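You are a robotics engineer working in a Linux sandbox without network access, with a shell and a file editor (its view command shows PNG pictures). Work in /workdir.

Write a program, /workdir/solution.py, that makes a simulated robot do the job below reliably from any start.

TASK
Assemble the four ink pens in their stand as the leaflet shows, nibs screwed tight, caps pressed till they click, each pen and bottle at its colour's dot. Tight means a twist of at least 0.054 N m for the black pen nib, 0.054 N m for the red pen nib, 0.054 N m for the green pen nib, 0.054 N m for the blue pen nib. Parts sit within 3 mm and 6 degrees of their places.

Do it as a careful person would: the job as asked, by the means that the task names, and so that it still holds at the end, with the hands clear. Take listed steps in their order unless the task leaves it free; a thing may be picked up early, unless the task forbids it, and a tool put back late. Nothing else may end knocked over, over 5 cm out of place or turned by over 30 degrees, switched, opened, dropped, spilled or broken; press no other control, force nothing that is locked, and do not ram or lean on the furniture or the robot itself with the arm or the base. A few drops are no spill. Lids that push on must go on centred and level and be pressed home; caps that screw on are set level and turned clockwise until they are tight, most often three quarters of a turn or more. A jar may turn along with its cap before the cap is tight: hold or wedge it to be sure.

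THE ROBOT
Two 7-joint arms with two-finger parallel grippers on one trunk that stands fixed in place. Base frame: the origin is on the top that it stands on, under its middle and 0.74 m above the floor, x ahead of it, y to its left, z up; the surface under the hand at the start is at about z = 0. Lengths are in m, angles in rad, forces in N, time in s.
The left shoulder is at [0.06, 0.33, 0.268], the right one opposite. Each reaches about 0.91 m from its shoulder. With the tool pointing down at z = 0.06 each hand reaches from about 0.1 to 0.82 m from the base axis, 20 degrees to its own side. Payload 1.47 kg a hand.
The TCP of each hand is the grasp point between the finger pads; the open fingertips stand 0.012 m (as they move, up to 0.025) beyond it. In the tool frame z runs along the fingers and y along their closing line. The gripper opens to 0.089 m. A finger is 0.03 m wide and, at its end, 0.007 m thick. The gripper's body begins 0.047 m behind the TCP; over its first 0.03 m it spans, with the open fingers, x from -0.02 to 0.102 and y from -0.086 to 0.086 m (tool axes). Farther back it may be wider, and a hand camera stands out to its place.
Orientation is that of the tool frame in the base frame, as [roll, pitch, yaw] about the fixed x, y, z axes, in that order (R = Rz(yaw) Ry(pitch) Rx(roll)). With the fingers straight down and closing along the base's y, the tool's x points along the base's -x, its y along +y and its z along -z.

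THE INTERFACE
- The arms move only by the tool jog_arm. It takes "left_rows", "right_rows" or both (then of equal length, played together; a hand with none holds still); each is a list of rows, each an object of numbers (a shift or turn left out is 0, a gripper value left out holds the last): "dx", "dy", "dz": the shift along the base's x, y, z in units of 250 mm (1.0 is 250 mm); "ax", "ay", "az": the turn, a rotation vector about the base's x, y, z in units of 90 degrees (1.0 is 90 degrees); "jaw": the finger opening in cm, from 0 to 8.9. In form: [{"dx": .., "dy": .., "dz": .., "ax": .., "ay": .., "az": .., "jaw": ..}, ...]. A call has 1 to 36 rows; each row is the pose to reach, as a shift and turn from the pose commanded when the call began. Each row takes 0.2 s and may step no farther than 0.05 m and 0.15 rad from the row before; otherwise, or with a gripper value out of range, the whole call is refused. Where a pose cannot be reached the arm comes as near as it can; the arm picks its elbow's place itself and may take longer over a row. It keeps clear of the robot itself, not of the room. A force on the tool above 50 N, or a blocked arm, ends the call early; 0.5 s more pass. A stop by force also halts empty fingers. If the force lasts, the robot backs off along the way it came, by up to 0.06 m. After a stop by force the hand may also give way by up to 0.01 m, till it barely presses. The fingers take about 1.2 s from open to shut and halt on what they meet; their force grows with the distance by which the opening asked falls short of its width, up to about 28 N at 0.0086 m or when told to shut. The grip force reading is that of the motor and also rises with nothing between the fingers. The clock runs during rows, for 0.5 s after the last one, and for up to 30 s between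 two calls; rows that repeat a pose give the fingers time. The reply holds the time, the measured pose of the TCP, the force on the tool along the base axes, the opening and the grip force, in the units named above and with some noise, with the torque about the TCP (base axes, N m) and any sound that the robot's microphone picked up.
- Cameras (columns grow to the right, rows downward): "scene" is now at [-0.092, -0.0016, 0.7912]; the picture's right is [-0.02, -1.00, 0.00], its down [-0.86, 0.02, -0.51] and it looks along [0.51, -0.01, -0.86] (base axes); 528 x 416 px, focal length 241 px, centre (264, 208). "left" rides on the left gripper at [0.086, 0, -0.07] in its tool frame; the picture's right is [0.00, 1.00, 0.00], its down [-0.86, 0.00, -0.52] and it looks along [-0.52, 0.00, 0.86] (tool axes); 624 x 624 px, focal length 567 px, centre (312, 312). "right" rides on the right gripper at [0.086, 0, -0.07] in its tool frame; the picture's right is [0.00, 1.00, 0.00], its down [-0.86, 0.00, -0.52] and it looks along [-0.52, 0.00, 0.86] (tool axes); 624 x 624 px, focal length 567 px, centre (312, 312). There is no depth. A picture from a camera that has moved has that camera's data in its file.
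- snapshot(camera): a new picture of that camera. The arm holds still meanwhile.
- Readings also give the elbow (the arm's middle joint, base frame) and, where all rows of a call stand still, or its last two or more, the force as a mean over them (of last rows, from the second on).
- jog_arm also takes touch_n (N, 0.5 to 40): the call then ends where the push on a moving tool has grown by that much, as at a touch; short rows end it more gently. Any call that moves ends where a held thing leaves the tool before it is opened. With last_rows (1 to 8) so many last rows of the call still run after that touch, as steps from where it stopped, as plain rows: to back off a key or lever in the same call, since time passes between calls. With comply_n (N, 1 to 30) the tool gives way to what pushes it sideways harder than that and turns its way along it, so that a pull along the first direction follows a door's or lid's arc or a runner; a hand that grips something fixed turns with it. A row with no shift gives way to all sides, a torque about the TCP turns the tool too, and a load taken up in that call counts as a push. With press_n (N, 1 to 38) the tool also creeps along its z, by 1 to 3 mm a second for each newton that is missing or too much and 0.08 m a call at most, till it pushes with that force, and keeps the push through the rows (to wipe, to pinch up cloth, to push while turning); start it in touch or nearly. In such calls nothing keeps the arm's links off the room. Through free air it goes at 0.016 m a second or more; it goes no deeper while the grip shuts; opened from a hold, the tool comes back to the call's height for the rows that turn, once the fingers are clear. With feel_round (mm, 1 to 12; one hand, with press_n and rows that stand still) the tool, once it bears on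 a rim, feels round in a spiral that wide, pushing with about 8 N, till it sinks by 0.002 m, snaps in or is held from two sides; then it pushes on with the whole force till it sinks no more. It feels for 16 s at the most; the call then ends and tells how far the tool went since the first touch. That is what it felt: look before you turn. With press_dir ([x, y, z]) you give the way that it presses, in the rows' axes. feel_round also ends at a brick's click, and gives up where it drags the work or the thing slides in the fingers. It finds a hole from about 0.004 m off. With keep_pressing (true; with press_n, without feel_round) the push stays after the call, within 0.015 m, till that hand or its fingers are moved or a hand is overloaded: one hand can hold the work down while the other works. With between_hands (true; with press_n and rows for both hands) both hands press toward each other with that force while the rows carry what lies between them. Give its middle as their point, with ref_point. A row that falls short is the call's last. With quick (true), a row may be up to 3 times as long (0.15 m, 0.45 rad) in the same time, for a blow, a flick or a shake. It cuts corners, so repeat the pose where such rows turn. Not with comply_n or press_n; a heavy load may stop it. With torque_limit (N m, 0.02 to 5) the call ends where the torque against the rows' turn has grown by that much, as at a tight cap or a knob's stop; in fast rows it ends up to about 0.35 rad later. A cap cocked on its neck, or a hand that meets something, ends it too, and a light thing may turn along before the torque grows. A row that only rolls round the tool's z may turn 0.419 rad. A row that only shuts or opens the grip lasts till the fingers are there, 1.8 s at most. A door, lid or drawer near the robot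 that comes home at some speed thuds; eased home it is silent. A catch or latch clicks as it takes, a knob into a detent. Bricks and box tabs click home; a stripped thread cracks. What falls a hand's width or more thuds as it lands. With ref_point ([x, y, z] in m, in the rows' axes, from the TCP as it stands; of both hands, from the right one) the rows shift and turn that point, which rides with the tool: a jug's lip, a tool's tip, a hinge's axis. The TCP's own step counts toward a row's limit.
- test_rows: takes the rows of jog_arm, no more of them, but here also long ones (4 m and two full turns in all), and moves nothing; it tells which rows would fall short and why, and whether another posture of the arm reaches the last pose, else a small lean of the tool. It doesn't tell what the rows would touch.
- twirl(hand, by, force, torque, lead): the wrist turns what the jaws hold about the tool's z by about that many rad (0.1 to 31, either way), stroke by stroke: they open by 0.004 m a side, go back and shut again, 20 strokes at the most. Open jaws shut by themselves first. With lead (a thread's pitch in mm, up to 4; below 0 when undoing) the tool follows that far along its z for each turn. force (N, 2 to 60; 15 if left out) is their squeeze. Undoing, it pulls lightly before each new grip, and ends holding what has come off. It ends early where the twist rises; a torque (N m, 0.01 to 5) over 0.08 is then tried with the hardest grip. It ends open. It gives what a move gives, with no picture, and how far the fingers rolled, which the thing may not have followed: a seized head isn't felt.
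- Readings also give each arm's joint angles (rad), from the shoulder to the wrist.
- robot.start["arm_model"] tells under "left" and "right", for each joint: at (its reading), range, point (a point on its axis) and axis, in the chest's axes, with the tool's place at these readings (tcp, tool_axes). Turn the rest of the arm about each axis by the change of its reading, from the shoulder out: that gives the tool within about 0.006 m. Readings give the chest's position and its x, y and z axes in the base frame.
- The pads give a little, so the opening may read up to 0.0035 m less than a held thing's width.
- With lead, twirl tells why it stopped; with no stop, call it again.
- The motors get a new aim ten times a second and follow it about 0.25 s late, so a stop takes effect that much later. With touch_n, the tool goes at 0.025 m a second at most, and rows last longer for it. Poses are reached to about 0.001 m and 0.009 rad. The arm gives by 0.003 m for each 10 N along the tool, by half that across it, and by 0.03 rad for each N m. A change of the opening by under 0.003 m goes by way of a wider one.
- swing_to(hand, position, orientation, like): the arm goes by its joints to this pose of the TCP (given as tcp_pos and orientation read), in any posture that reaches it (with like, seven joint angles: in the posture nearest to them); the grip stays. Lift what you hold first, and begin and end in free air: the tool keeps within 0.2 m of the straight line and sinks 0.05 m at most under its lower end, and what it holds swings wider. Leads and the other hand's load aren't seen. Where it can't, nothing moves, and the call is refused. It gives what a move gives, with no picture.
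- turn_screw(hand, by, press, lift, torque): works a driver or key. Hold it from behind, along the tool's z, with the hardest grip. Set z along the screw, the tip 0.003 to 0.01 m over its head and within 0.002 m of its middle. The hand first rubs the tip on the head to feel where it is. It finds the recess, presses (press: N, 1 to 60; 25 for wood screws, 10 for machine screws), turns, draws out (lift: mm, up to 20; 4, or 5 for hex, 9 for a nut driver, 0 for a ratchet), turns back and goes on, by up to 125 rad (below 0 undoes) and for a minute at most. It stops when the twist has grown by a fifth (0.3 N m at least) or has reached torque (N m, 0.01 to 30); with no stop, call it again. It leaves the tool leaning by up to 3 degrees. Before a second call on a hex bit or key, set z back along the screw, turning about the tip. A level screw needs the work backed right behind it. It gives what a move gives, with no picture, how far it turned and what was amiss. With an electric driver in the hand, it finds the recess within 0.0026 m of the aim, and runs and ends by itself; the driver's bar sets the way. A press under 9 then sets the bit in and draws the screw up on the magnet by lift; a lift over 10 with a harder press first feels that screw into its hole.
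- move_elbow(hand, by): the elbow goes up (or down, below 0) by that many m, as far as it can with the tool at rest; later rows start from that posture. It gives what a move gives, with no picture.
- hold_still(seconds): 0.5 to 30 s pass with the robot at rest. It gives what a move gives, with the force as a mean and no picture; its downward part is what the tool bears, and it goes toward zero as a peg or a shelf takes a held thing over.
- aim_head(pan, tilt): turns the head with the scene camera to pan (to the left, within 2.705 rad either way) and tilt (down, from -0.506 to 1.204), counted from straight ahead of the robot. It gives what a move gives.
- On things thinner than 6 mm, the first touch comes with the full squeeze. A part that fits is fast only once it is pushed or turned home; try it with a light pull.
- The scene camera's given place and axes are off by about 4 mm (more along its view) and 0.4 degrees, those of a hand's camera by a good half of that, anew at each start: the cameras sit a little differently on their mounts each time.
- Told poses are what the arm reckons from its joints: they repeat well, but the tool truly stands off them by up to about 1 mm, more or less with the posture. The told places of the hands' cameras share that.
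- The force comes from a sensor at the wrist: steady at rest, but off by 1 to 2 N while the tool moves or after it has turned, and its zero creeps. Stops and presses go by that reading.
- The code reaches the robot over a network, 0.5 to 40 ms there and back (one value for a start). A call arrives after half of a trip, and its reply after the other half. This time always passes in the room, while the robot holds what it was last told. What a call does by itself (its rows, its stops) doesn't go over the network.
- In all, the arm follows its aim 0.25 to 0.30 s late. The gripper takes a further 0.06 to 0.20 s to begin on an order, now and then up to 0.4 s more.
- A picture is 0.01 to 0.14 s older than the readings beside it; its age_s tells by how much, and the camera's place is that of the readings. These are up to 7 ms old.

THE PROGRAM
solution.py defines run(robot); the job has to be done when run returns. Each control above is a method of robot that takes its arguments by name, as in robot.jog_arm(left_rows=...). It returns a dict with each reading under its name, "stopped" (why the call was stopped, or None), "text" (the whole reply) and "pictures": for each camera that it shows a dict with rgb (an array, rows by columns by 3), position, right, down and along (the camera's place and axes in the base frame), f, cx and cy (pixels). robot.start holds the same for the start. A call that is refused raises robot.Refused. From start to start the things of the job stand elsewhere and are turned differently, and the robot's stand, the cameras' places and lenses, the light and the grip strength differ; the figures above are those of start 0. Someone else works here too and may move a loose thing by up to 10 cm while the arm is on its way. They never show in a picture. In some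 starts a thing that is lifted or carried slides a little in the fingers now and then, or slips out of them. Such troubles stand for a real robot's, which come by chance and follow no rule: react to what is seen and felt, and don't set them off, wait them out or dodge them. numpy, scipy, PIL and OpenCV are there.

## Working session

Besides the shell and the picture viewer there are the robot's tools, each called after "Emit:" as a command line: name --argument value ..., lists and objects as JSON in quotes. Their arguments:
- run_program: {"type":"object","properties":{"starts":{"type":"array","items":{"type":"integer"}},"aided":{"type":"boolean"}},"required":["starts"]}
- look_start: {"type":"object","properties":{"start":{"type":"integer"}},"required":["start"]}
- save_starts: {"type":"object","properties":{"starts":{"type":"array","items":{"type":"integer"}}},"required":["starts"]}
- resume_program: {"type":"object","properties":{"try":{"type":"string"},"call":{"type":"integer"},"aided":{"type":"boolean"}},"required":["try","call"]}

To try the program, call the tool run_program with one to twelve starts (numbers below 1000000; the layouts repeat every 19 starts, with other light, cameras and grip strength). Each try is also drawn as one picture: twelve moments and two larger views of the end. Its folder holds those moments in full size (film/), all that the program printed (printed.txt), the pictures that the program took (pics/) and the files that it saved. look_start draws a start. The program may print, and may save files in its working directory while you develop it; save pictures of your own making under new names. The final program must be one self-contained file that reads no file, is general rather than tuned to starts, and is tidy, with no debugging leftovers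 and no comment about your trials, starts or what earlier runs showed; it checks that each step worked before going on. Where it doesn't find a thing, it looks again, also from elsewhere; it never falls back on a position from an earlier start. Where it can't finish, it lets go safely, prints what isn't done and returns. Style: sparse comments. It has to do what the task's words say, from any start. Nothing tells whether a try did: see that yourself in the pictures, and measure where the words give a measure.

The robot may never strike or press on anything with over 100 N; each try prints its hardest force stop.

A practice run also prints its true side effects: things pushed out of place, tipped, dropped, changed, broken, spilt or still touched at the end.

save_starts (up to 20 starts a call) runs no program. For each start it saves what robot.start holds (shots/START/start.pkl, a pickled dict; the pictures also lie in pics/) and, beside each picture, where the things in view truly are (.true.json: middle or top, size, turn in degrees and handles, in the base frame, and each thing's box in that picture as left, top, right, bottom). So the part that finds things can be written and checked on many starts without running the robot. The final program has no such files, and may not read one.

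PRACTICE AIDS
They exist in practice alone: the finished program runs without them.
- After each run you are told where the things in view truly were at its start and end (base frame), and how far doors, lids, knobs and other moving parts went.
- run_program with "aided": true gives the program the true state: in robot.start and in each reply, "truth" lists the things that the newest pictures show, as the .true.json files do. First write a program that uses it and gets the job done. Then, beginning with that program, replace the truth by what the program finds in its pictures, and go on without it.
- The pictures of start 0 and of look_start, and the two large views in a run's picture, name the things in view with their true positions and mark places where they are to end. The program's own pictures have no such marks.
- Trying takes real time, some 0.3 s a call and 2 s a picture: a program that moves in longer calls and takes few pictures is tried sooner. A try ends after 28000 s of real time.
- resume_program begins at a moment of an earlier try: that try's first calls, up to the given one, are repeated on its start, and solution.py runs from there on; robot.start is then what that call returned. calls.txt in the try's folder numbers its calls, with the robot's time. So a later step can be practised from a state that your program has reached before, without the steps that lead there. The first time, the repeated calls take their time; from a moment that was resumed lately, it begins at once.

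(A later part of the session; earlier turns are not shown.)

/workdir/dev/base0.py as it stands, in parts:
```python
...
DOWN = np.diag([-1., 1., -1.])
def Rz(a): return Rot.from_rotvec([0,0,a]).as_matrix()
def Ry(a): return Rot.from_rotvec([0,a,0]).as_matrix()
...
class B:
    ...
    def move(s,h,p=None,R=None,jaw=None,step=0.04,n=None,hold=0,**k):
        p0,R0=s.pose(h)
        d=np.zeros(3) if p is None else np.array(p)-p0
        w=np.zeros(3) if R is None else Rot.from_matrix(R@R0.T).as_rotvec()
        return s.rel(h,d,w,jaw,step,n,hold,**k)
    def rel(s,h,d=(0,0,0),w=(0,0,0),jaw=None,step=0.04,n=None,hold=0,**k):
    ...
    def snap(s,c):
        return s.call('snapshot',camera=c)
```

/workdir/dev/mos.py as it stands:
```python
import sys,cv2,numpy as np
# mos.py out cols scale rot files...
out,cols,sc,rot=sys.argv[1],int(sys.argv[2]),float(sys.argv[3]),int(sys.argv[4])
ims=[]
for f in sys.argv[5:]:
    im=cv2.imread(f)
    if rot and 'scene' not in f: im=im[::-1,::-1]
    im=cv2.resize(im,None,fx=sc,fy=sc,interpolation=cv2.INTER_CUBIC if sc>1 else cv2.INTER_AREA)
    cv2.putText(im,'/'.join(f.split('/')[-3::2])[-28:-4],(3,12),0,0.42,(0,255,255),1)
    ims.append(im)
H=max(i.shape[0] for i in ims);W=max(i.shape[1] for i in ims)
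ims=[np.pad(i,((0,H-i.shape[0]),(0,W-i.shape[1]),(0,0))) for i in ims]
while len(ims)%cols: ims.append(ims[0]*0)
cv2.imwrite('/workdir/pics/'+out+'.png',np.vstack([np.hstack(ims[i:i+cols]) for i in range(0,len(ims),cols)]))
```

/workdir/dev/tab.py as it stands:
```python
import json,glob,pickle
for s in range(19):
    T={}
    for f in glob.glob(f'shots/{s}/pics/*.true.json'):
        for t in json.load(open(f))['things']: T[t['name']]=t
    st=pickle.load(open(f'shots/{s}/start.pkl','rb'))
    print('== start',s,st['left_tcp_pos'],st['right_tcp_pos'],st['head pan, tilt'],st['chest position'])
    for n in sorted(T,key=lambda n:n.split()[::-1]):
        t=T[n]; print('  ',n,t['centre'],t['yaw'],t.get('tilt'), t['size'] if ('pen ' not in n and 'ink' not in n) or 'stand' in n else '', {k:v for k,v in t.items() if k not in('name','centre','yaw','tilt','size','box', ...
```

View /workdir/pics/a.png

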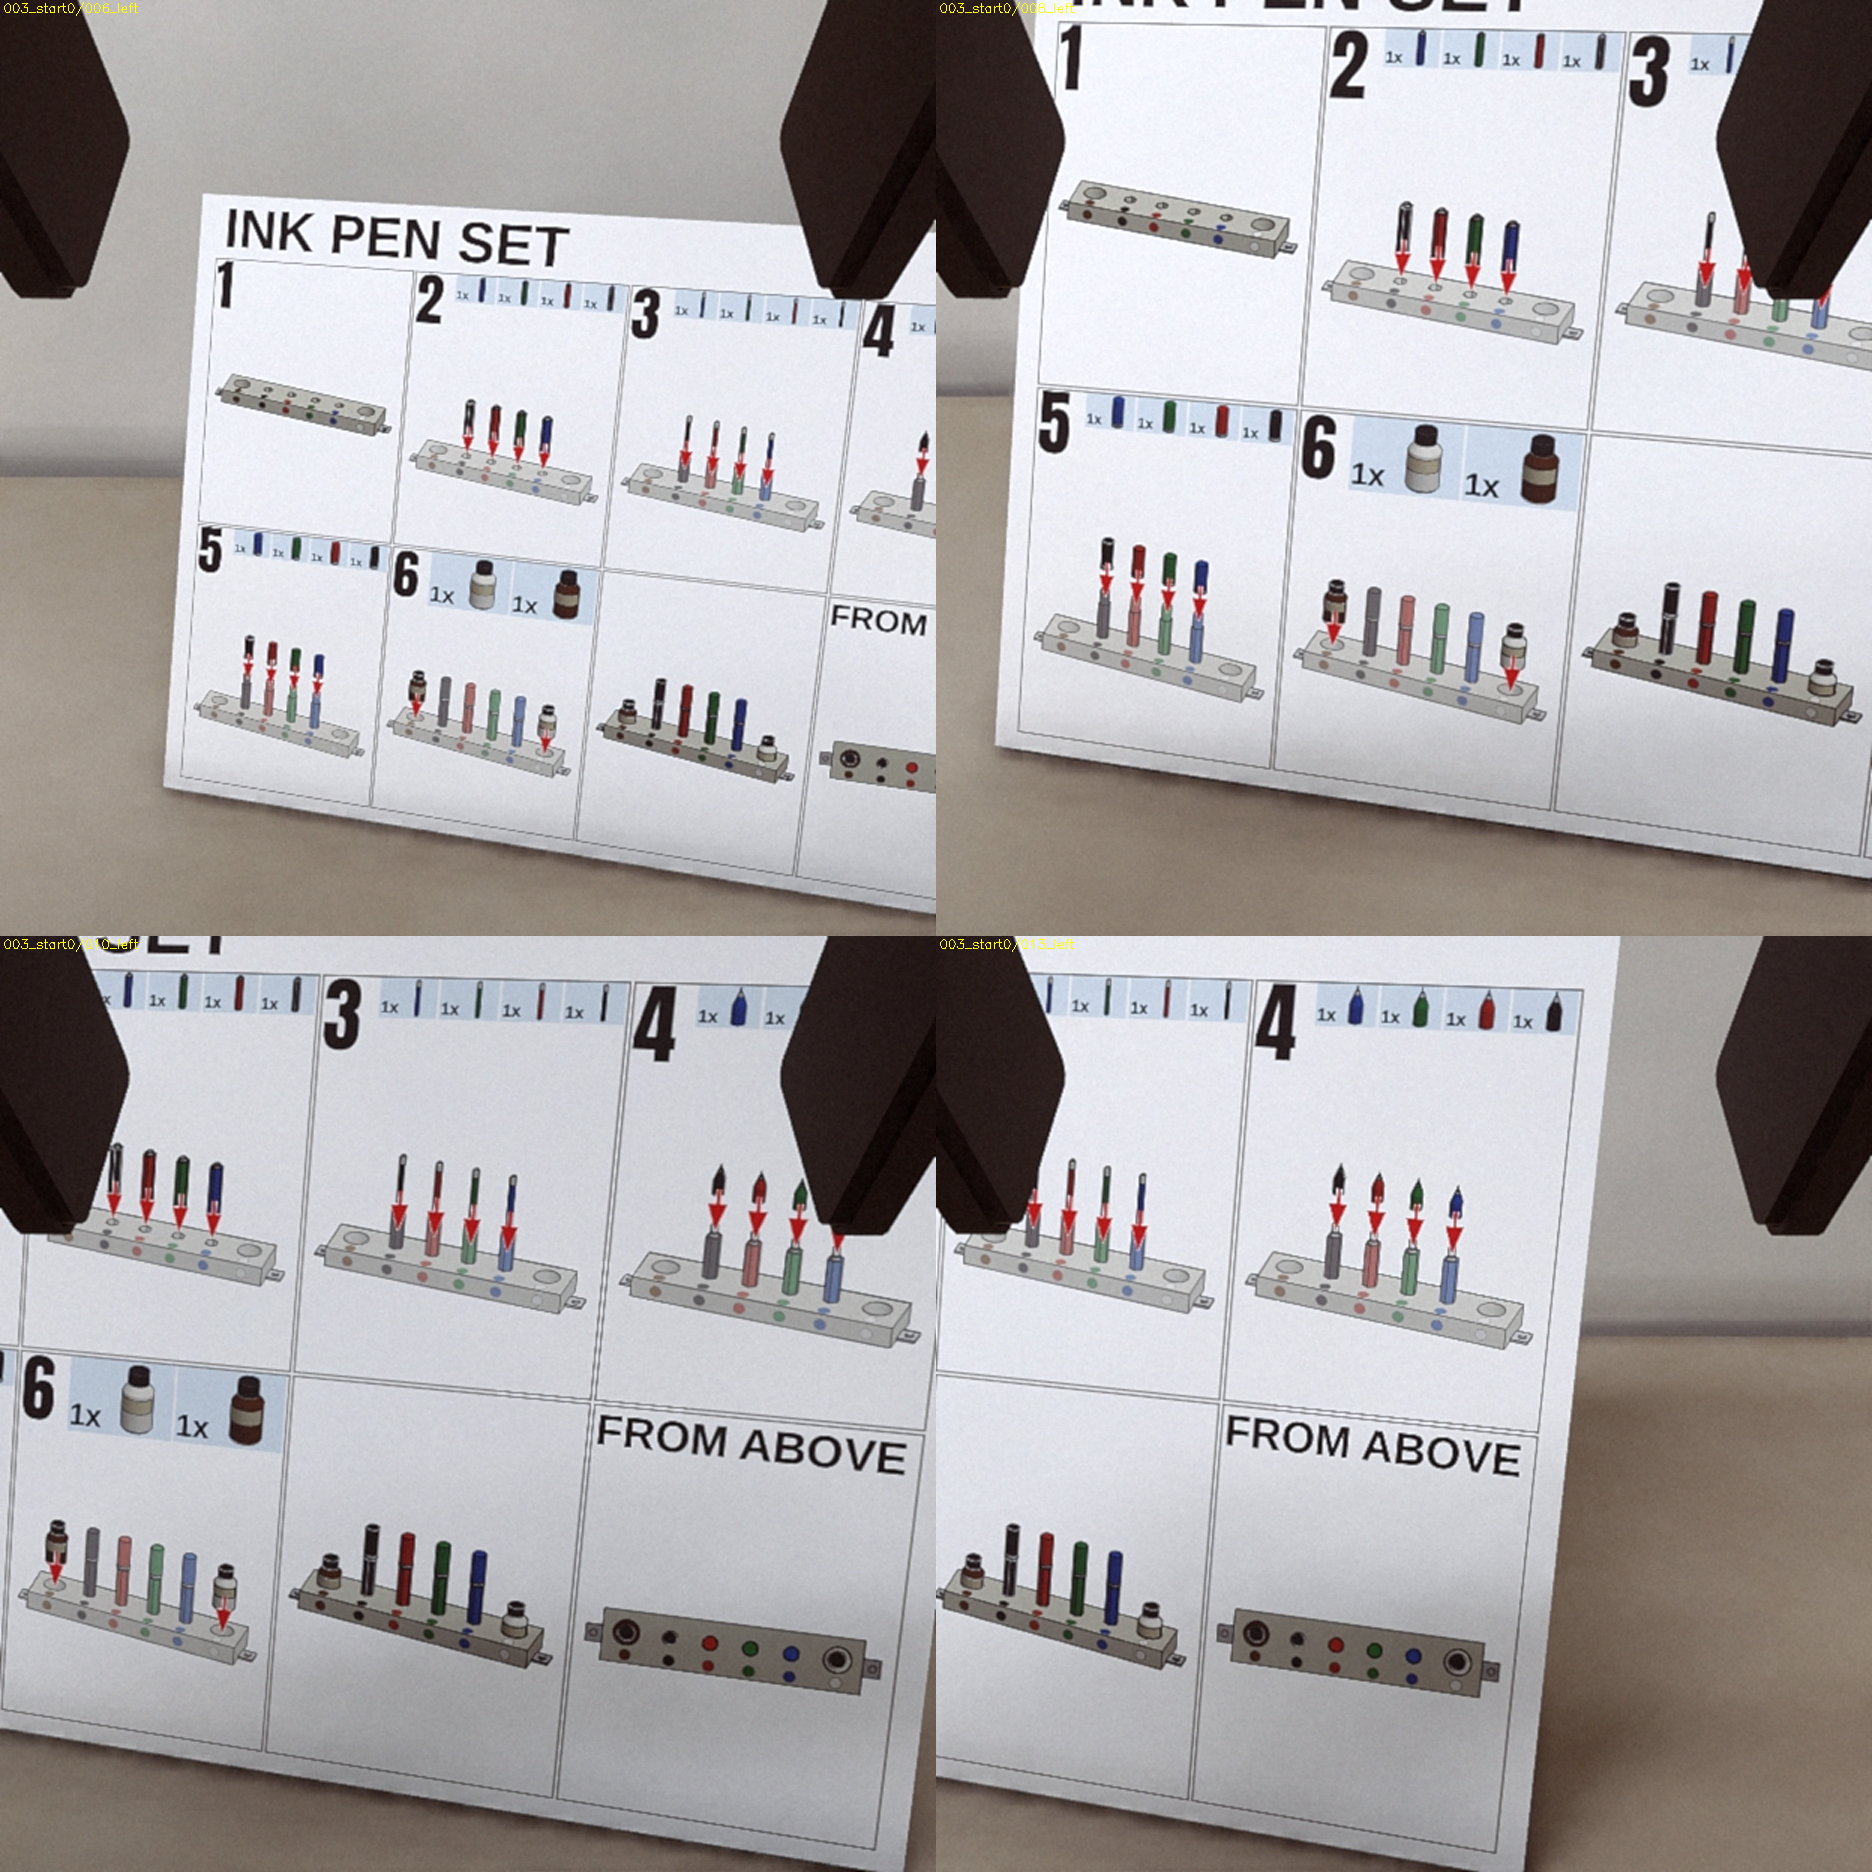

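View /workdir/pics/b.png

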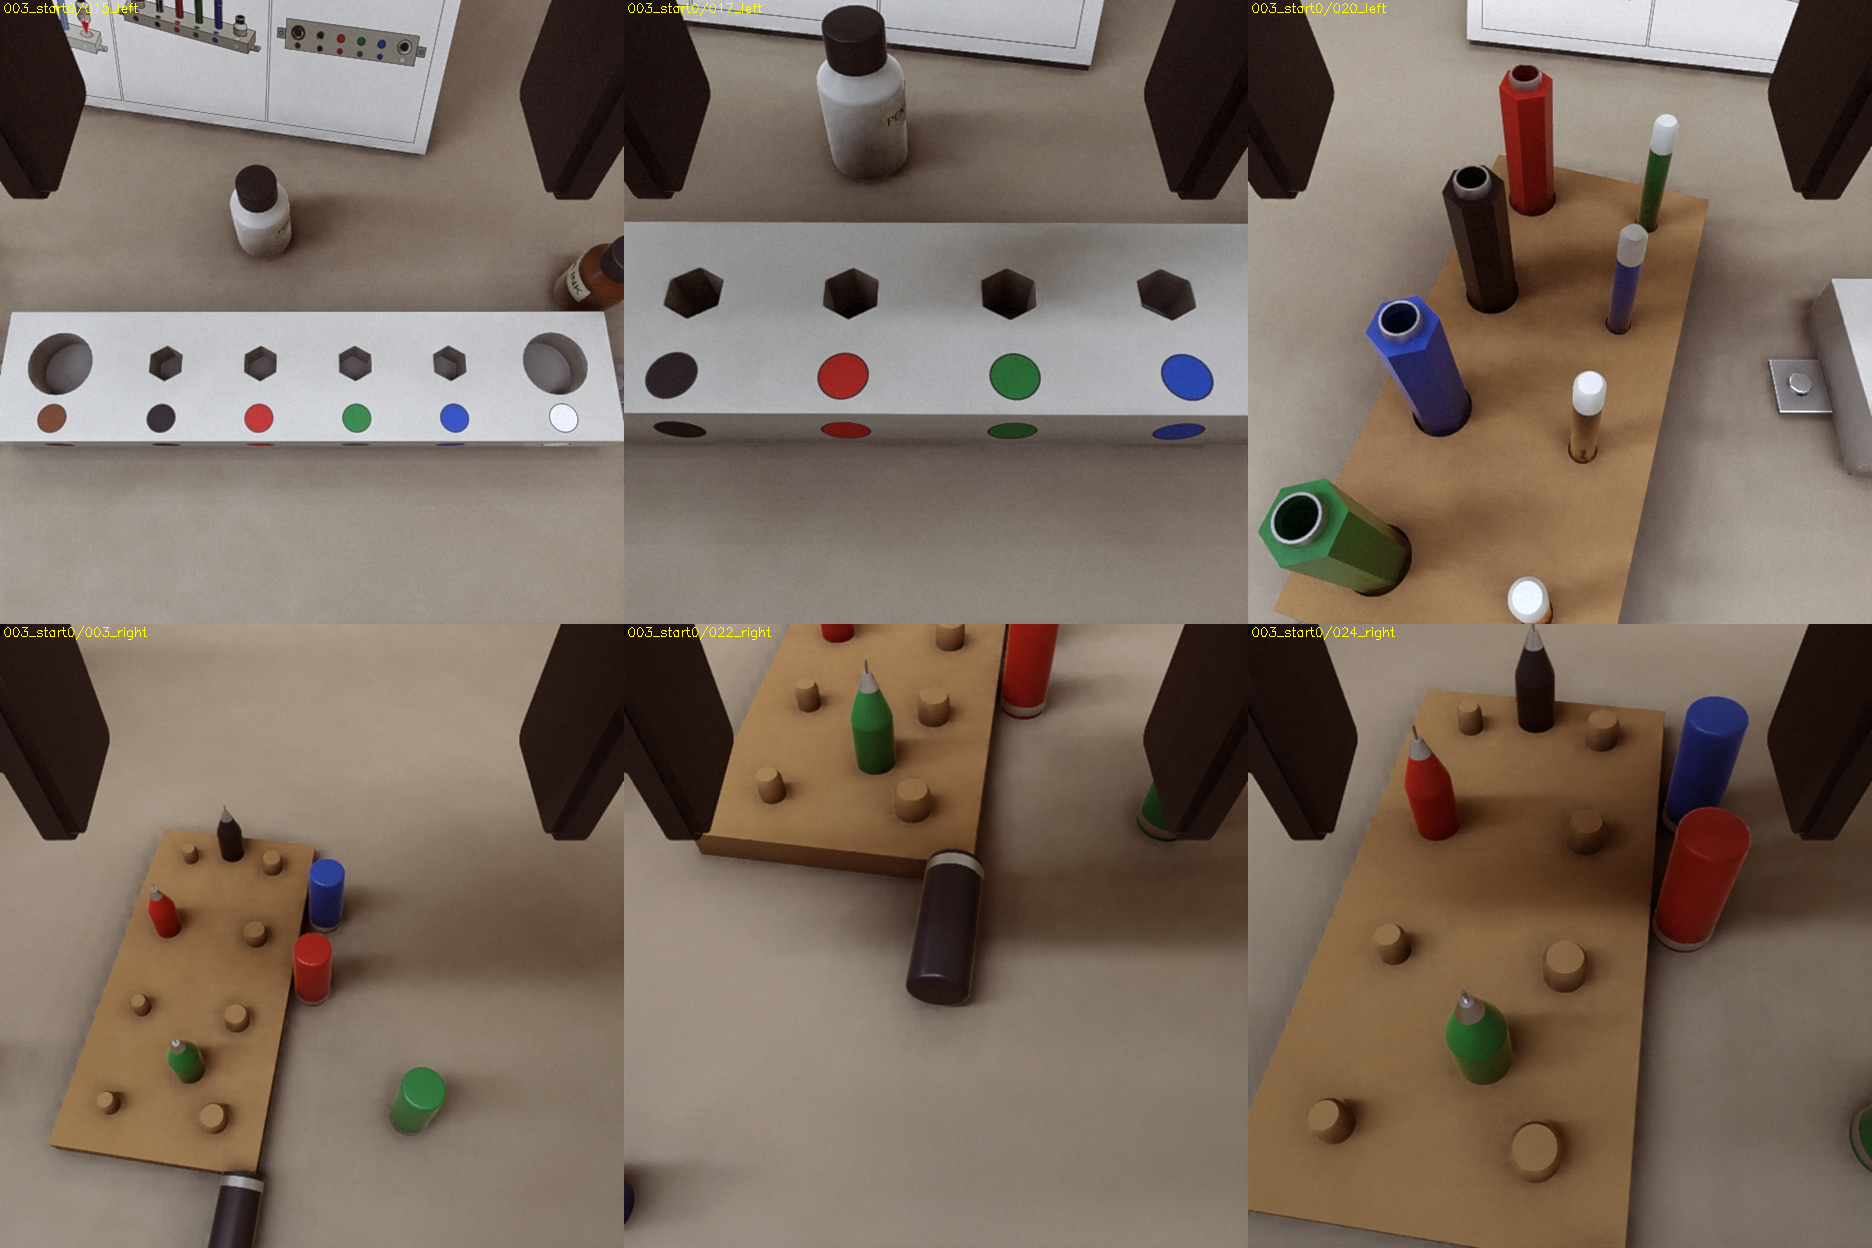

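```bash
cd /workdir
python3 - <<'E'
import pickle,numpy as np
from scipy.spatial.transform import Rotation as Rot
np.set_printoptions(precision=4,suppress=True,linewidth=200)
for s in range(0,19,2):
    st=pickle.load(open(f'shots/{s}/start.pkl','rb'))
    for h in('left','right'):
        p=st['pictures'][h];R=Rot.from_euler('xyz',st[h+'_orientation']).as_matrix()
        print(s,h,R.T@(p['position']-st[h+'_tcp_pos']),R.T@p['along'],R.T@p['right'],p['f'],p['cx'],p['rgb'].shape,np.round(st[h+'_joint angles'],2))
    p=st['pictures']['scene'];print('   ',p['position'],p['f'],p['rgb'].shape)
E
pip list 2>/dev/null | head -40; which gcc g++ cc
cat dev/base0.py - > solution.py <<'E'
CAM=np.array([0.086,0,-0.07]); 
def view(target,yaw,el,dist):
    """camera looks at target, heading yaw, el = angle from straight down"""
    R=Rz(yaw)@Ry(-(el-0.5436))@DOWN
    al=R@np.array([-0.5172,0,0.8559])
    return np.array(target)-al*dist-R@CAM,R
def run(robot):
    b=B(robot)
    def go(h,p,R,jaw=None,snap=True):
        r=b.move(h,p,R,jaw=jaw,hold=2)
        e=np.array(r[h+'_tcp_pos'])-p
        print(h,np.round(p,3),np.round(e*1000,1),r['stopped'],r[h+'_joint angles'],r[h+" joints allow a turn about the tool's z of"],r[h+'_elbow'],r[h+'_ft_force'],r[h+'_ft_torque'])
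        if snap: b.snap(h)
    go('right',np.array([0.3,-0.42,0.25]),DOWN,snap=False)
    S=[0.30,0.0,0.03]
    for h in('left','right'):
        for yaw,el,d in [(0,0.3,0.36),(0,0.54,0.22),(0.8,0.54,0.22),(1.57,0.54,0.22),(1.57,0.2,0.3),(0,0.05,0.2),(-0.8,0.54,0.22),(-1.4,0.54,0.25),(0,0.9,0.22)]:
            go(h,*view(S,yaw,el,d))
        if h=='left':
            go('left',np.array([0.3,0.3,0.25]),DOWN,snap=False)
            for yaw,el,d in [(0,0.3,0.30),(0.8,0.7,0.22),(1.3,0.9,0.22),(1.3,0.5,0.22)]:
                go(h,*view([0.295,0.305,0.07],yaw,el,d))
            go('left',np.array([0.3,0.4,0.25]),DOWN,snap=False)
    G=np.array([0.30,-0.10,0.28])
    go('right',G,DOWN,snap=False,jaw=0.015)
    go('left',*view(G+[0,0,0.03],-1.57,1.45,0.26))
    go('right',G,Rz(1.57)@DOWN,snap=False); b.snap('left'); b.snap('right')
    b.rel('right',jaw=0.04); b.snap('left'); b.snap('right')
    b.rel('right',jaw=0.089); b.snap('left')
    r=b.rel('right',jaw=0.0); b.snap('left'); b.snap('right'); print(r['text'])
E
```

```text
0 left [ 0.0851 -0.0006 -0.0707] [-0.5173 -0.0008  0.8558] [-0.0001  1.      0.0008] 567.0 312.0 (624, 624, 3) [ 1.08 -0.51 -0.43  2.22 -0.21  1.4  -2.41]
0 right [ 0.0857  0.0009 -0.0699] [-0.5171 -0.0002  0.8559] [0.0008 1.     0.0008] 567.0 312.0 (624, 624, 3) [ 1.41 -0.52 -0.88  2.24 -0.42  1.28 -2.42]
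    [-0.092  -0.0016  0.7912] 241.4 (416, 528, 3)
2 left [ 0.086   0.0008 -0.0715] [-0.5164 -0.0004  0.8563] [-0.0007  1.      0.    ] 567.0 312.0 (624, 624, 3) [ 0.67 -0.29 -0.26  2.22 -0.08  1.21 -2.7 ]
2 right [ 0.0859 -0.0012 -0.0698] [-0.5163 -0.0016  0.8565] [-0.0014  1.      0.0011] 567.0 312.0 (624, 624, 3) [ 0.86 -0.29 -0.2   2.02 -0.06  1.4  -2.46]
    [-0.0937 -0.0012  0.7896] 247.8 (416, 528, 3)
4 left [ 0.0852 -0.0005 -0.071 ] [-0.5148  0.0004  0.8573] [0.0011 1.     0.0002] 567.0 312.0 (624, 624, 3) [ 0.46  0.09  0.2   1.66 -0.02  1.39 -2.48]
4 right [ 0.0852  0.0011 -0.07  ] [-0.5154  0.0001  0.8569] [ 0.0002  1.     -0.0001] 567.0 312.0 (624, 624, 3) [-1.31 -0.64 -0.05  2.45 -0.03  1.34  1.8 ]
    [-0.0982 -0.0088  0.786 ] 216.4 (416, 528, 3)
6 left [ 0.0864 -0.0002 -0.0712] [-0.5166 -0.0005  0.8562] [0.0007 1.     0.001 ] 567.0 312.0 (624, 624, 3) [ 0.14  0.25  0.49  1.42 -0.12  1.51 -2.52]
6 right [ 0.0845 -0.0003 -0.0703] [-0.5163 -0.0001  0.8564] [-0.0008  1.     -0.0005] 567.0 312.0 (624, 624, 3) [-1.06 -0.52  0.67  2.26  0.32  1.32  2.6 ]
    [-0.0977 -0.0205  0.7888] 248.0 (416, 528, 3)
8 left [ 0.0852 -0.0005 -0.0711] [-0.5187  0.0013  0.855 ] [-0.0004  1.     -0.0017] 567.0 312.0 (624, 624, 3) [ 1.33 -0.5  -1.07  2.15 -0.46  1.28 -2.68]
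8 right [ 0.0861  0.0011 -0.0702] [-0.5185 -0.0003  0.8551] [-0.001   1.     -0.0003] 567.0 312.0 (624, 624, 3) [ 1.44 -0.4  -0.87  2.08 -0.31  1.34 -2.45]
    [-0.0973  0.0063  0.7864] 229.3 (416, 528, 3)
10 left [ 0.0861  0.0009 -0.0713] [-0.5175 -0.0004  0.8557] [-0.0002  1.      0.0003] 567.0 312.0 (624, 624, 3) [ 0.39  0.09  0.24  1.95 -0.02  1.1  -2.5 ]
10 right [ 0.0857 -0.0008 -0.0701] [-0.5173 -0.0003  0.8558] [-0.0007  1.     -0.0002] 567.0 312.0 (624, 624, 3) [ 1.26 -0.78 -0.72  2.22 -0.48  1.57 -2.43]
    [-0.096  -0.0119  0.7884] 205.0 (416, 528, 3)
12 left [ 0.0861  0.0007 -0.0708] [-0.5156  0.0003  0.8568] [0.0013 1.     0.0003] 567.0 312.0 (624, 624, 3) [ 0.68 -0.27 -0.25  2.18 -0.07  1.22 -2.68]
12 right [ 0.0856 -0.0012 -0.0701] [-0.516   0.0013  0.8565] [ 0.0013  1.     -0.0007] 567.0 312.0 (624, 624, 3) [ 1.04 -0.46 -0.39  2.13 -0.17  1.44 -2.42]
    [-0.0915 -0.0069  0.7922] 234.1 (416, 528, 3)
14 left [ 0.0847 -0.0001 -0.0714] [-0.5165  0.0021  0.8563] [ 0.0008  1.     -0.002 ] 567.0 312.0 (624, 624, 3) [ 0.42  0.08  0.23  1.68 -0.02  1.38 -2.49]
14 right [ 0.087   0.0004 -0.07  ] [-0.5169  0.0009  0.856 ] [ 0.0007  1.     -0.0005] 567.0 312.0 (624, 624, 3) [-1.08 -0.5   0.61  2.06  0.28  1.5   2.59]
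    [-0.0957 -0.0146  0.7891] 254.8 (416, 528, 3)
16 left [ 0.0848  0.0002 -0.071 ] [-0.5183 -0.0021  0.8552] [-0.002   1.      0.0013] 567.0 312.0 (624, 624, 3) [ 1.66 -0.85 -1.14  1.98 -0.75  1.6  -2.46]
16 right [ 0.0866  0.0004 -0.07  ] [-0.5171 -0.002   0.856 ] [-0.0014  1.      0.0015] 567.0 312.0 (624, 624, 3) [-0.7   0.7   1.02  1.41 -0.6   1.35 -2.8 ]
    [-0.1005  0.0033  0.7834] 236.4 (416, 528, 3)
18 left [ 0.0849 -0.0002 -0.071 ] [-0.5167 -0.0005  0.8562] [-0.0029  1.     -0.0013] 567.0 312.0 (624, 624, 3) [ 0.78  0.13  0.11  1.53 -0.02  1.48 -2.24]
18 right [ 0.0861  0.0009 -0.0702] [-0.5163  0.0002  0.8564] [-0.0021  1.     -0.0016] 567.0 312.0 (624, 624, 3) [-1.53 -0.26 -0.02  1.99 -0.    1.41  1.6 ]
    [-0.1002 -0.0279  0.7892] 235.3 (416, 528, 3)which: no gcc in (/usr/local/sbin:/usr/local/bin:/usr/sbin:/usr/bin:/sbin:/bin)
which: no g++ in (/usr/local/sbin:/usr/local/bin:/usr/sbin:/usr/bin:/sbin:/bin)
which: no cc in (/usr/local/sbin:/usr/local/bin:/usr/sbin:/usr/bin:/sbin:/bin)
```

Emit:
run_program --starts '[0]'

```text
start 0: the program ran to its end; ended at 72 s after 61 calls; force stops 0; side effects: none; picture: runs/004_start0/film.png
truly, at the start (base frame, m): black pen barrel middle [0.33, 0.325, 0.048], turned -106.0 degrees; black ink cartridge middle [0.266, 0.29, 0.044], turned -106.0 degrees; red pen barrel middle [0.38, 0.31, 0.048], turned -106.0 degrees; red ink cartridge middle [0.216, 0.305, 0.044], turned -106.0 degrees; green pen barrel middle [0.231, 0.354, 0.048], turned -106.0 degrees; green ink cartridge middle [0.366, 0.26, 0.044], turned -106.0 degrees; blue pen barrel middle [0.281, 0.34, 0.048], turned -106.0 degrees; blue ink cartridge middle [0.316, 0.275, 0.044], turned -106.0 degrees; sepia ink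 bottle middle [0.355, -0.149, 0.032], turned 148.0 degrees; pen cleaner bottle middle [0.398, 0.048, 0.032], turned 14.0 degrees; black pen nib middle [0.505, -0.3, 0.033], turned -33.0 degrees; black pen cap middle [0.291, -0.314, 0.01], turned 82.0 degrees; red pen nib middle [0.449, -0.266, 0.033], turned -98.0 degrees; red pen cap middle [0.414, -0.35, 0.024], turned 29.0 degrees; green pen nib middle [0.364, -0.288, 0.033], turned -177.0 degrees; green pen cap middle [0.344, -0.398, 0.024], turned -158.0 degrees
truly, at the end (base frame, m): black pen barrel middle [0.33, 0.325, 0.048], turned -106.0 degrees; black ink cartridge middle [0.266, 0.29, 0.044], turned -106.0 degrees; red pen barrel middle [0.38, 0.31, 0.048], turned -106.0 degrees; red ink cartridge middle [0.216, 0.305, 0.044], turned -106.0 degrees; green pen barrel middle [0.231, 0.354, 0.048], turned -106.0 degrees; blue pen barrel middle [0.281, 0.34, 0.048], turned -106.0 degrees; sepia ink bottle middle [0.355, -0.149, 0.032], turned 148.0 degrees; pen cleaner bottle middle [0.398, 0.048, 0.032], turned 14.0 degrees; black pen nib middle [0.505, -0.3, 0.033], turned -33.0 degrees; black pen cap middle [0.291, -0.314, 0.01], turned 82.0 degrees; red pen nib middle [0.449, -0.266, 0.033], turned -98.0 degrees; red pen cap middle [0.414, -0.35, 0.024], turned 29.0 degrees; green pen nib middle [0.364, -0.288, 0.033], turned -177.0 degrees; green pen cap middle [0.344, -0.398, 0.024], turned -158.0 degrees; blue pen nib middle [0.21, -0.224, 0.021], turned 157.0 degrees; blue pen cap middle [0.462, -0.358, 0.024], turned 86.0 degrees
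  -0.027  0.148] [-0.1  0.5 -0.3] None [2.419, -0.974, -1.316, 2.379, -0.979, 1.309, -3.058] [6.283, 0.0] [0.2698, -0.447, 0.4439] [-0.3, -0.5, 0.1] [0.07, -0.05, 0.02]
right [ 0.3   -0.002  0.229] [ 0.9 -0.3  0.3] None [2.848, -0.833, -1.4, 1.915, -0.794, 1.801, -3.061] [6.283, -0.175] [0.2771, -0.3409, 0.4721] [0.1, -0.2, -0.2] [-0.01, 0.02, 0.01]
right [0.333 0.    0.127] [-0.8  0.3  0.1] None [2.709, -0.853, -1.766, 1.986, -0.438, 1.319, -1.962] [5.411, -1.571] [0.2879, -0.379, 0.4531] [-0.4, -0.2, -0.1] [0.01, -0.05, -0.01]
right [0.281 0.02  0.148] [ 0.3 -0.   0.1] None [2.351, -0.302, -1.309, 2.358, -0.37, 0.899, -1.054] [4.363, -2.443] [0.1479, -0.347, 0.5521] [-0.3, -0.3, -0.1] [0.05, -0.03, -0.01]
right [0.293 0.042 0.174] [-0.   0.  -0.2] None [2.299, -0.129, -1.262, 2.246, -0.154, 0.937, -0.611] [3.665, -2.967] [0.1119, -0.313, 0.5611] [-0.4, -0.4, -0.2] [0.07, -0.06, -0.02]
right [0.233 0.    0.131] [-0.3  0.1  0. ] None [2.246, -0.415, -0.988, 2.594, -0.923, 0.916, -1.23] [4.538, -1.92] [0.152, -0.3739, 0.548] [-0.5, -0.4, 0.1] [0.05, -0.05, 0.02]
right [ 0.3  -0.1   0.28] [ 0.2 -0.8 -0.6] None [2.005, -0.929, -0.862, 2.309, -0.653, 1.552, -1.73] [5.411, -1.92] [0.1861, -0.5081, 0.4708] [-0.5, -0.5, 0.1] [0.06, -0.07, 0.01]
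left [0.3   0.05  0.366] [-0.2 -0.5 -0.6] None [2.21, -1.871, -0.798, 2.545, -1.136, 1.339, -3.06] [0.0, -6.283] [0.2641, 0.5411, 0.2169] [0.3, -0.2, -0.3] [-0.03, 0.04, -0.04]
right [ 0.3  -0.1   0.28] [ 0.6 -0.6  0.6] None [2.361, -1.293, -0.89, 2.255, -0.897, 1.874, -3.03] [6.283, -0.349] [0.282, -0.493, 0.38] [-0.3, -0.5, 0.3] [0.07, -0.05, 0.02]
t: 72.0
left_tcp_pos: [0.2998, 0.0497, 0.3654]
left_orientation: [-3.14, 0.904, 1.572]
left_ft_force: [0.2, -0.1, -0.3]
left_mean force: [0.13, -0.03, -0.23]
left_ft_torque: [-0.03, 0.03, -0.03]
left_opening: 0.089
left_finger_force: 0.2
left_joint angles: [2.21, -1.871, -0.798, 2.545, -1.136, 1.339, -3.06]
left_elbow: [0.2629, 0.5409, 0.2172]
right_tcp_pos: [0.3005, -0.1006, 0.2804]
right_orientation: [3.141, -0.003, -1.575]
right_ft_force: [-0.2, -0.6, 0.3]
right_mean force: [-0.21, -0.57, 0.31]
right_ft_torque: [0.09, -0.05, 0.03]
right_opening: 0.0
right_finger_force: 19.6
right_joint angles: [2.36, -1.293, -0.89, 2.255, -0.897, 1.874, -3.03]
right_elbow: [0.282, -0.493, 0.38]
right joints allow a turn about the tool's z of: [6.283, -0.349]
chest position: [-0.0, 0.0001, 0.268]
chest axes: [[1.0, 0.0, 0.0], [0.0, 1.0, 0.0], [0.0, 0.0, 1.0]]
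head pan, tilt: [-0.023, 1.037]
```

```bash
cd /workdir; head -20 runs/004_start0/printed.txt | cut -c1-170; P=runs/004_start0/pics; ls $P/*.png | xargs -n1 basename | tr '\n' ' '; python3 dev/mos.py a 4 0.8 1 $(ls $P/*.png | tail -8);  python3 dev/mos.py b 6 0.5 1 $(ls $P/*.png | tail -n +4 | head -22)
```

```text
right [ 0.3  -0.42  0.25] [-0.2  0.  -0.3] None [0.817, -1.229, -0.745, 2.557, -0.698, 1.672, -2.71] [6.283, -1.047] [-0.0937, -0.5459, 0.403] [0.0, -0.3, 0.0] [0.04, 0.0
left [0.26  0.    0.285] [-0.3  0.1 -0.3] None [1.232, -0.204, -0.293, 2.073, 0.14, 1.41, -2.227] [0.873, -5.411] [0.0709, 0.3449, 0.5648] [0.4, -0.3, -0.2] [0.05, 0.06, 
left [0.273 0.    0.148] [-0.3  0.4  0.2] None [1.206, -0.15, -0.206, 2.445, -0.04, 0.845, -2.11] [0.873, -5.236] [0.073, 0.3271, 0.5651] [0.0, -0.4, 0.1] [0.06, 0.0, -0.
left [ 0.281 -0.02   0.148] [ 1.  -0.3 -0.5] None [1.145, -0.073, -0.138, 2.368, -0.01, 0.848, -1.328] [1.745, -4.363] [0.0792, 0.3063, 0.5641] [0.2, -0.6, 0.1] [0.1, 0.0
left [ 0.3   -0.027  0.148] [-0.5  0.4  0.4] None [1.091, -0.03, -0.112, 2.32, 0.002, 0.846, -0.592] [2.443, -3.491] [0.0851, 0.2938, 0.5619] [-0.3, -0.5, -0.1] [0.09, -0
left [ 0.3   -0.002  0.229] [0.  0.3 0.1] None [1.143, -0.396, -0.272, 2.51, 0.162, 0.752, -0.799] [3.142, -4.189] [0.0449, 0.3961, 0.558] [-0.5, -0.6, 0.2] [0.1, -0.07, 
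left [0.333 0.    0.127] [ 0.5 -0.7 -0.3] None [1.25, 0.328, -0.581, 1.977, 0.482, 1.34, -2.705] [0.349, -6.283] [0.13, 0.2101, 0.531] [0.2, -0.2, -0.2] [0.02, 0.04, 0.0]
left [0.281 0.02  0.148] [-0.6  0.1  0.2] None [1.398, -0.204, -0.44, 2.482, -0.11, 0.848, -2.902] [0.175, -6.109] [0.0799, 0.3459, 0.5649] [0.7, -0.2, -0.1] [0.02, 0.1, 
left [0.293 0.042 0.174] [-0.1  0.1 -0.3] None [2.192, -0.733, -1.161, 2.426, -0.73, 1.182, -3.058] [0.175, -6.283] [0.2041, 0.4491, 0.4999] [0.6, -0.1, -0.2] [0.02, 0.1,
left [0.233 0.    0.131] [ 0.6 -0.7  0. ] None [2.012, -0.316, -0.773, 2.608, -0.812, 0.824, -1.307] [1.92, -4.538] [0.1169, 0.3649, 0.558] [0.3, -0.1, -0.2] [0.03, 0.03,
left [0.3  0.3  0.25] [-0.1  0.5  0.2] None [1.381, -1.358, -0.735, 2.574, -0.731, 1.78, -2.14] [1.571, -6.283] [0.042, 0.61, 0.3679] [0.0, 0.0, -0.4] [0.01, 0.0, 0.0]
left [0.273 0.305 0.268] [-0.2 -0.4  0.8] None [1.426, -1.244, -0.784, 2.435, -0.545, 1.909, -2.149] [1.745, -6.283] [0.059, 0.5981, 0.3971] [0.1, -0.2, -0.2] [0.03, 0.03
left [0.263 0.272 0.183] [ 0.7  1.  -1.1] None [1.121, -1.243, -0.576, 2.899, -0.696, 1.48, -1.333] [2.269, -5.585] [-0.029, 0.5789, 0.404] [-0.4, -0.2, -0.2] [0.05, -0.0
left [0.277 0.24  0.171] [-0.5 -0.7  0. ] None [1.176, -0.759, -0.435, 2.779, -0.6, 1.349, -0.744] [3.142, -5.061] [0.0159, 0.4928, 0.513] [-0.5, -0.4, 0.2] [0.06, -0.07,
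left [0.289 0.283 0.189] [-0.4  0.4  0. ] None [0.995, -1.121, -0.7, 2.791, -0.592, 1.377, -1.082] [2.618, -5.411] [-0.046, 0.5552, 0.4321] [-0.5, -0.1, -0.1] [0.03, -0.0
left [0.3  0.4  0.25] [ 0.6 -0.6  0.5] None [1.155, -1.485, -0.763, 2.536, -0.826, 1.913, -2.416] [1.047, -6.283] [-0.0231, 0.609, 0.331] [0.1, -0.1, 0.0] [0.02, 0.02, 0.
right [0.26  0.    0.285] [ 0.1 -0.1 -0.1] None [1.421, -0.225, -0.461, 2.077, 0.099, 1.4, -2.19] [5.236, -0.873] [0.0799, -0.3531, 0.564] [-0.2, -0.3, 0.3] [0.04, -0.04,
right [0.273 0.    0.148] [-0.5  0.2  0.6] None [1.381, -0.155, -0.377, 2.44, -0.072, 0.852, -2.091] [5.236, -1.047] [0.0799, -0.3309, 0.5649] [-0.4, -0.3, 0.3] [0.05, -0
right [ 0.281 -0.02   0.148] [ 0.2 -0.6 -0.3] None [1.478, -0.208, -0.522, 2.478, -0.134, 0.853, -2.885] [6.109, -0.175] [0.0848, -0.348, 0.5641] [-0.4, -0.4, 0.2] [0.05,
right [ 0.3   -0.027  0.148] [-0.1  0.5 -0.3] None [2.419, -0.974, -1.316, 2.379, -0.979, 1.309, -3.058] [6.283, 0.0] [0.2698, -0.447, 0.4439] [-0.3, -0.5, 0.1] [0.07, -0
000_left.png 000_right.png 000_scene.png 003_left.png 006_left.png 008_left.png 010_left.png 013_left.png 015_left.png 018_left.png 020_left.png 023_left.png 026_left.png 029_left.png 031_left.png 033_left.png 037_right.png 039_right.png 042_right.png 044_right.png 046_right.png 049_right.png 051_right.png 053_right.png 056_right.png 060_left.png 062_left.png 063_right.png 065_left.png 066_right.png 069_left.png 071_left.png 072_right.png 
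```

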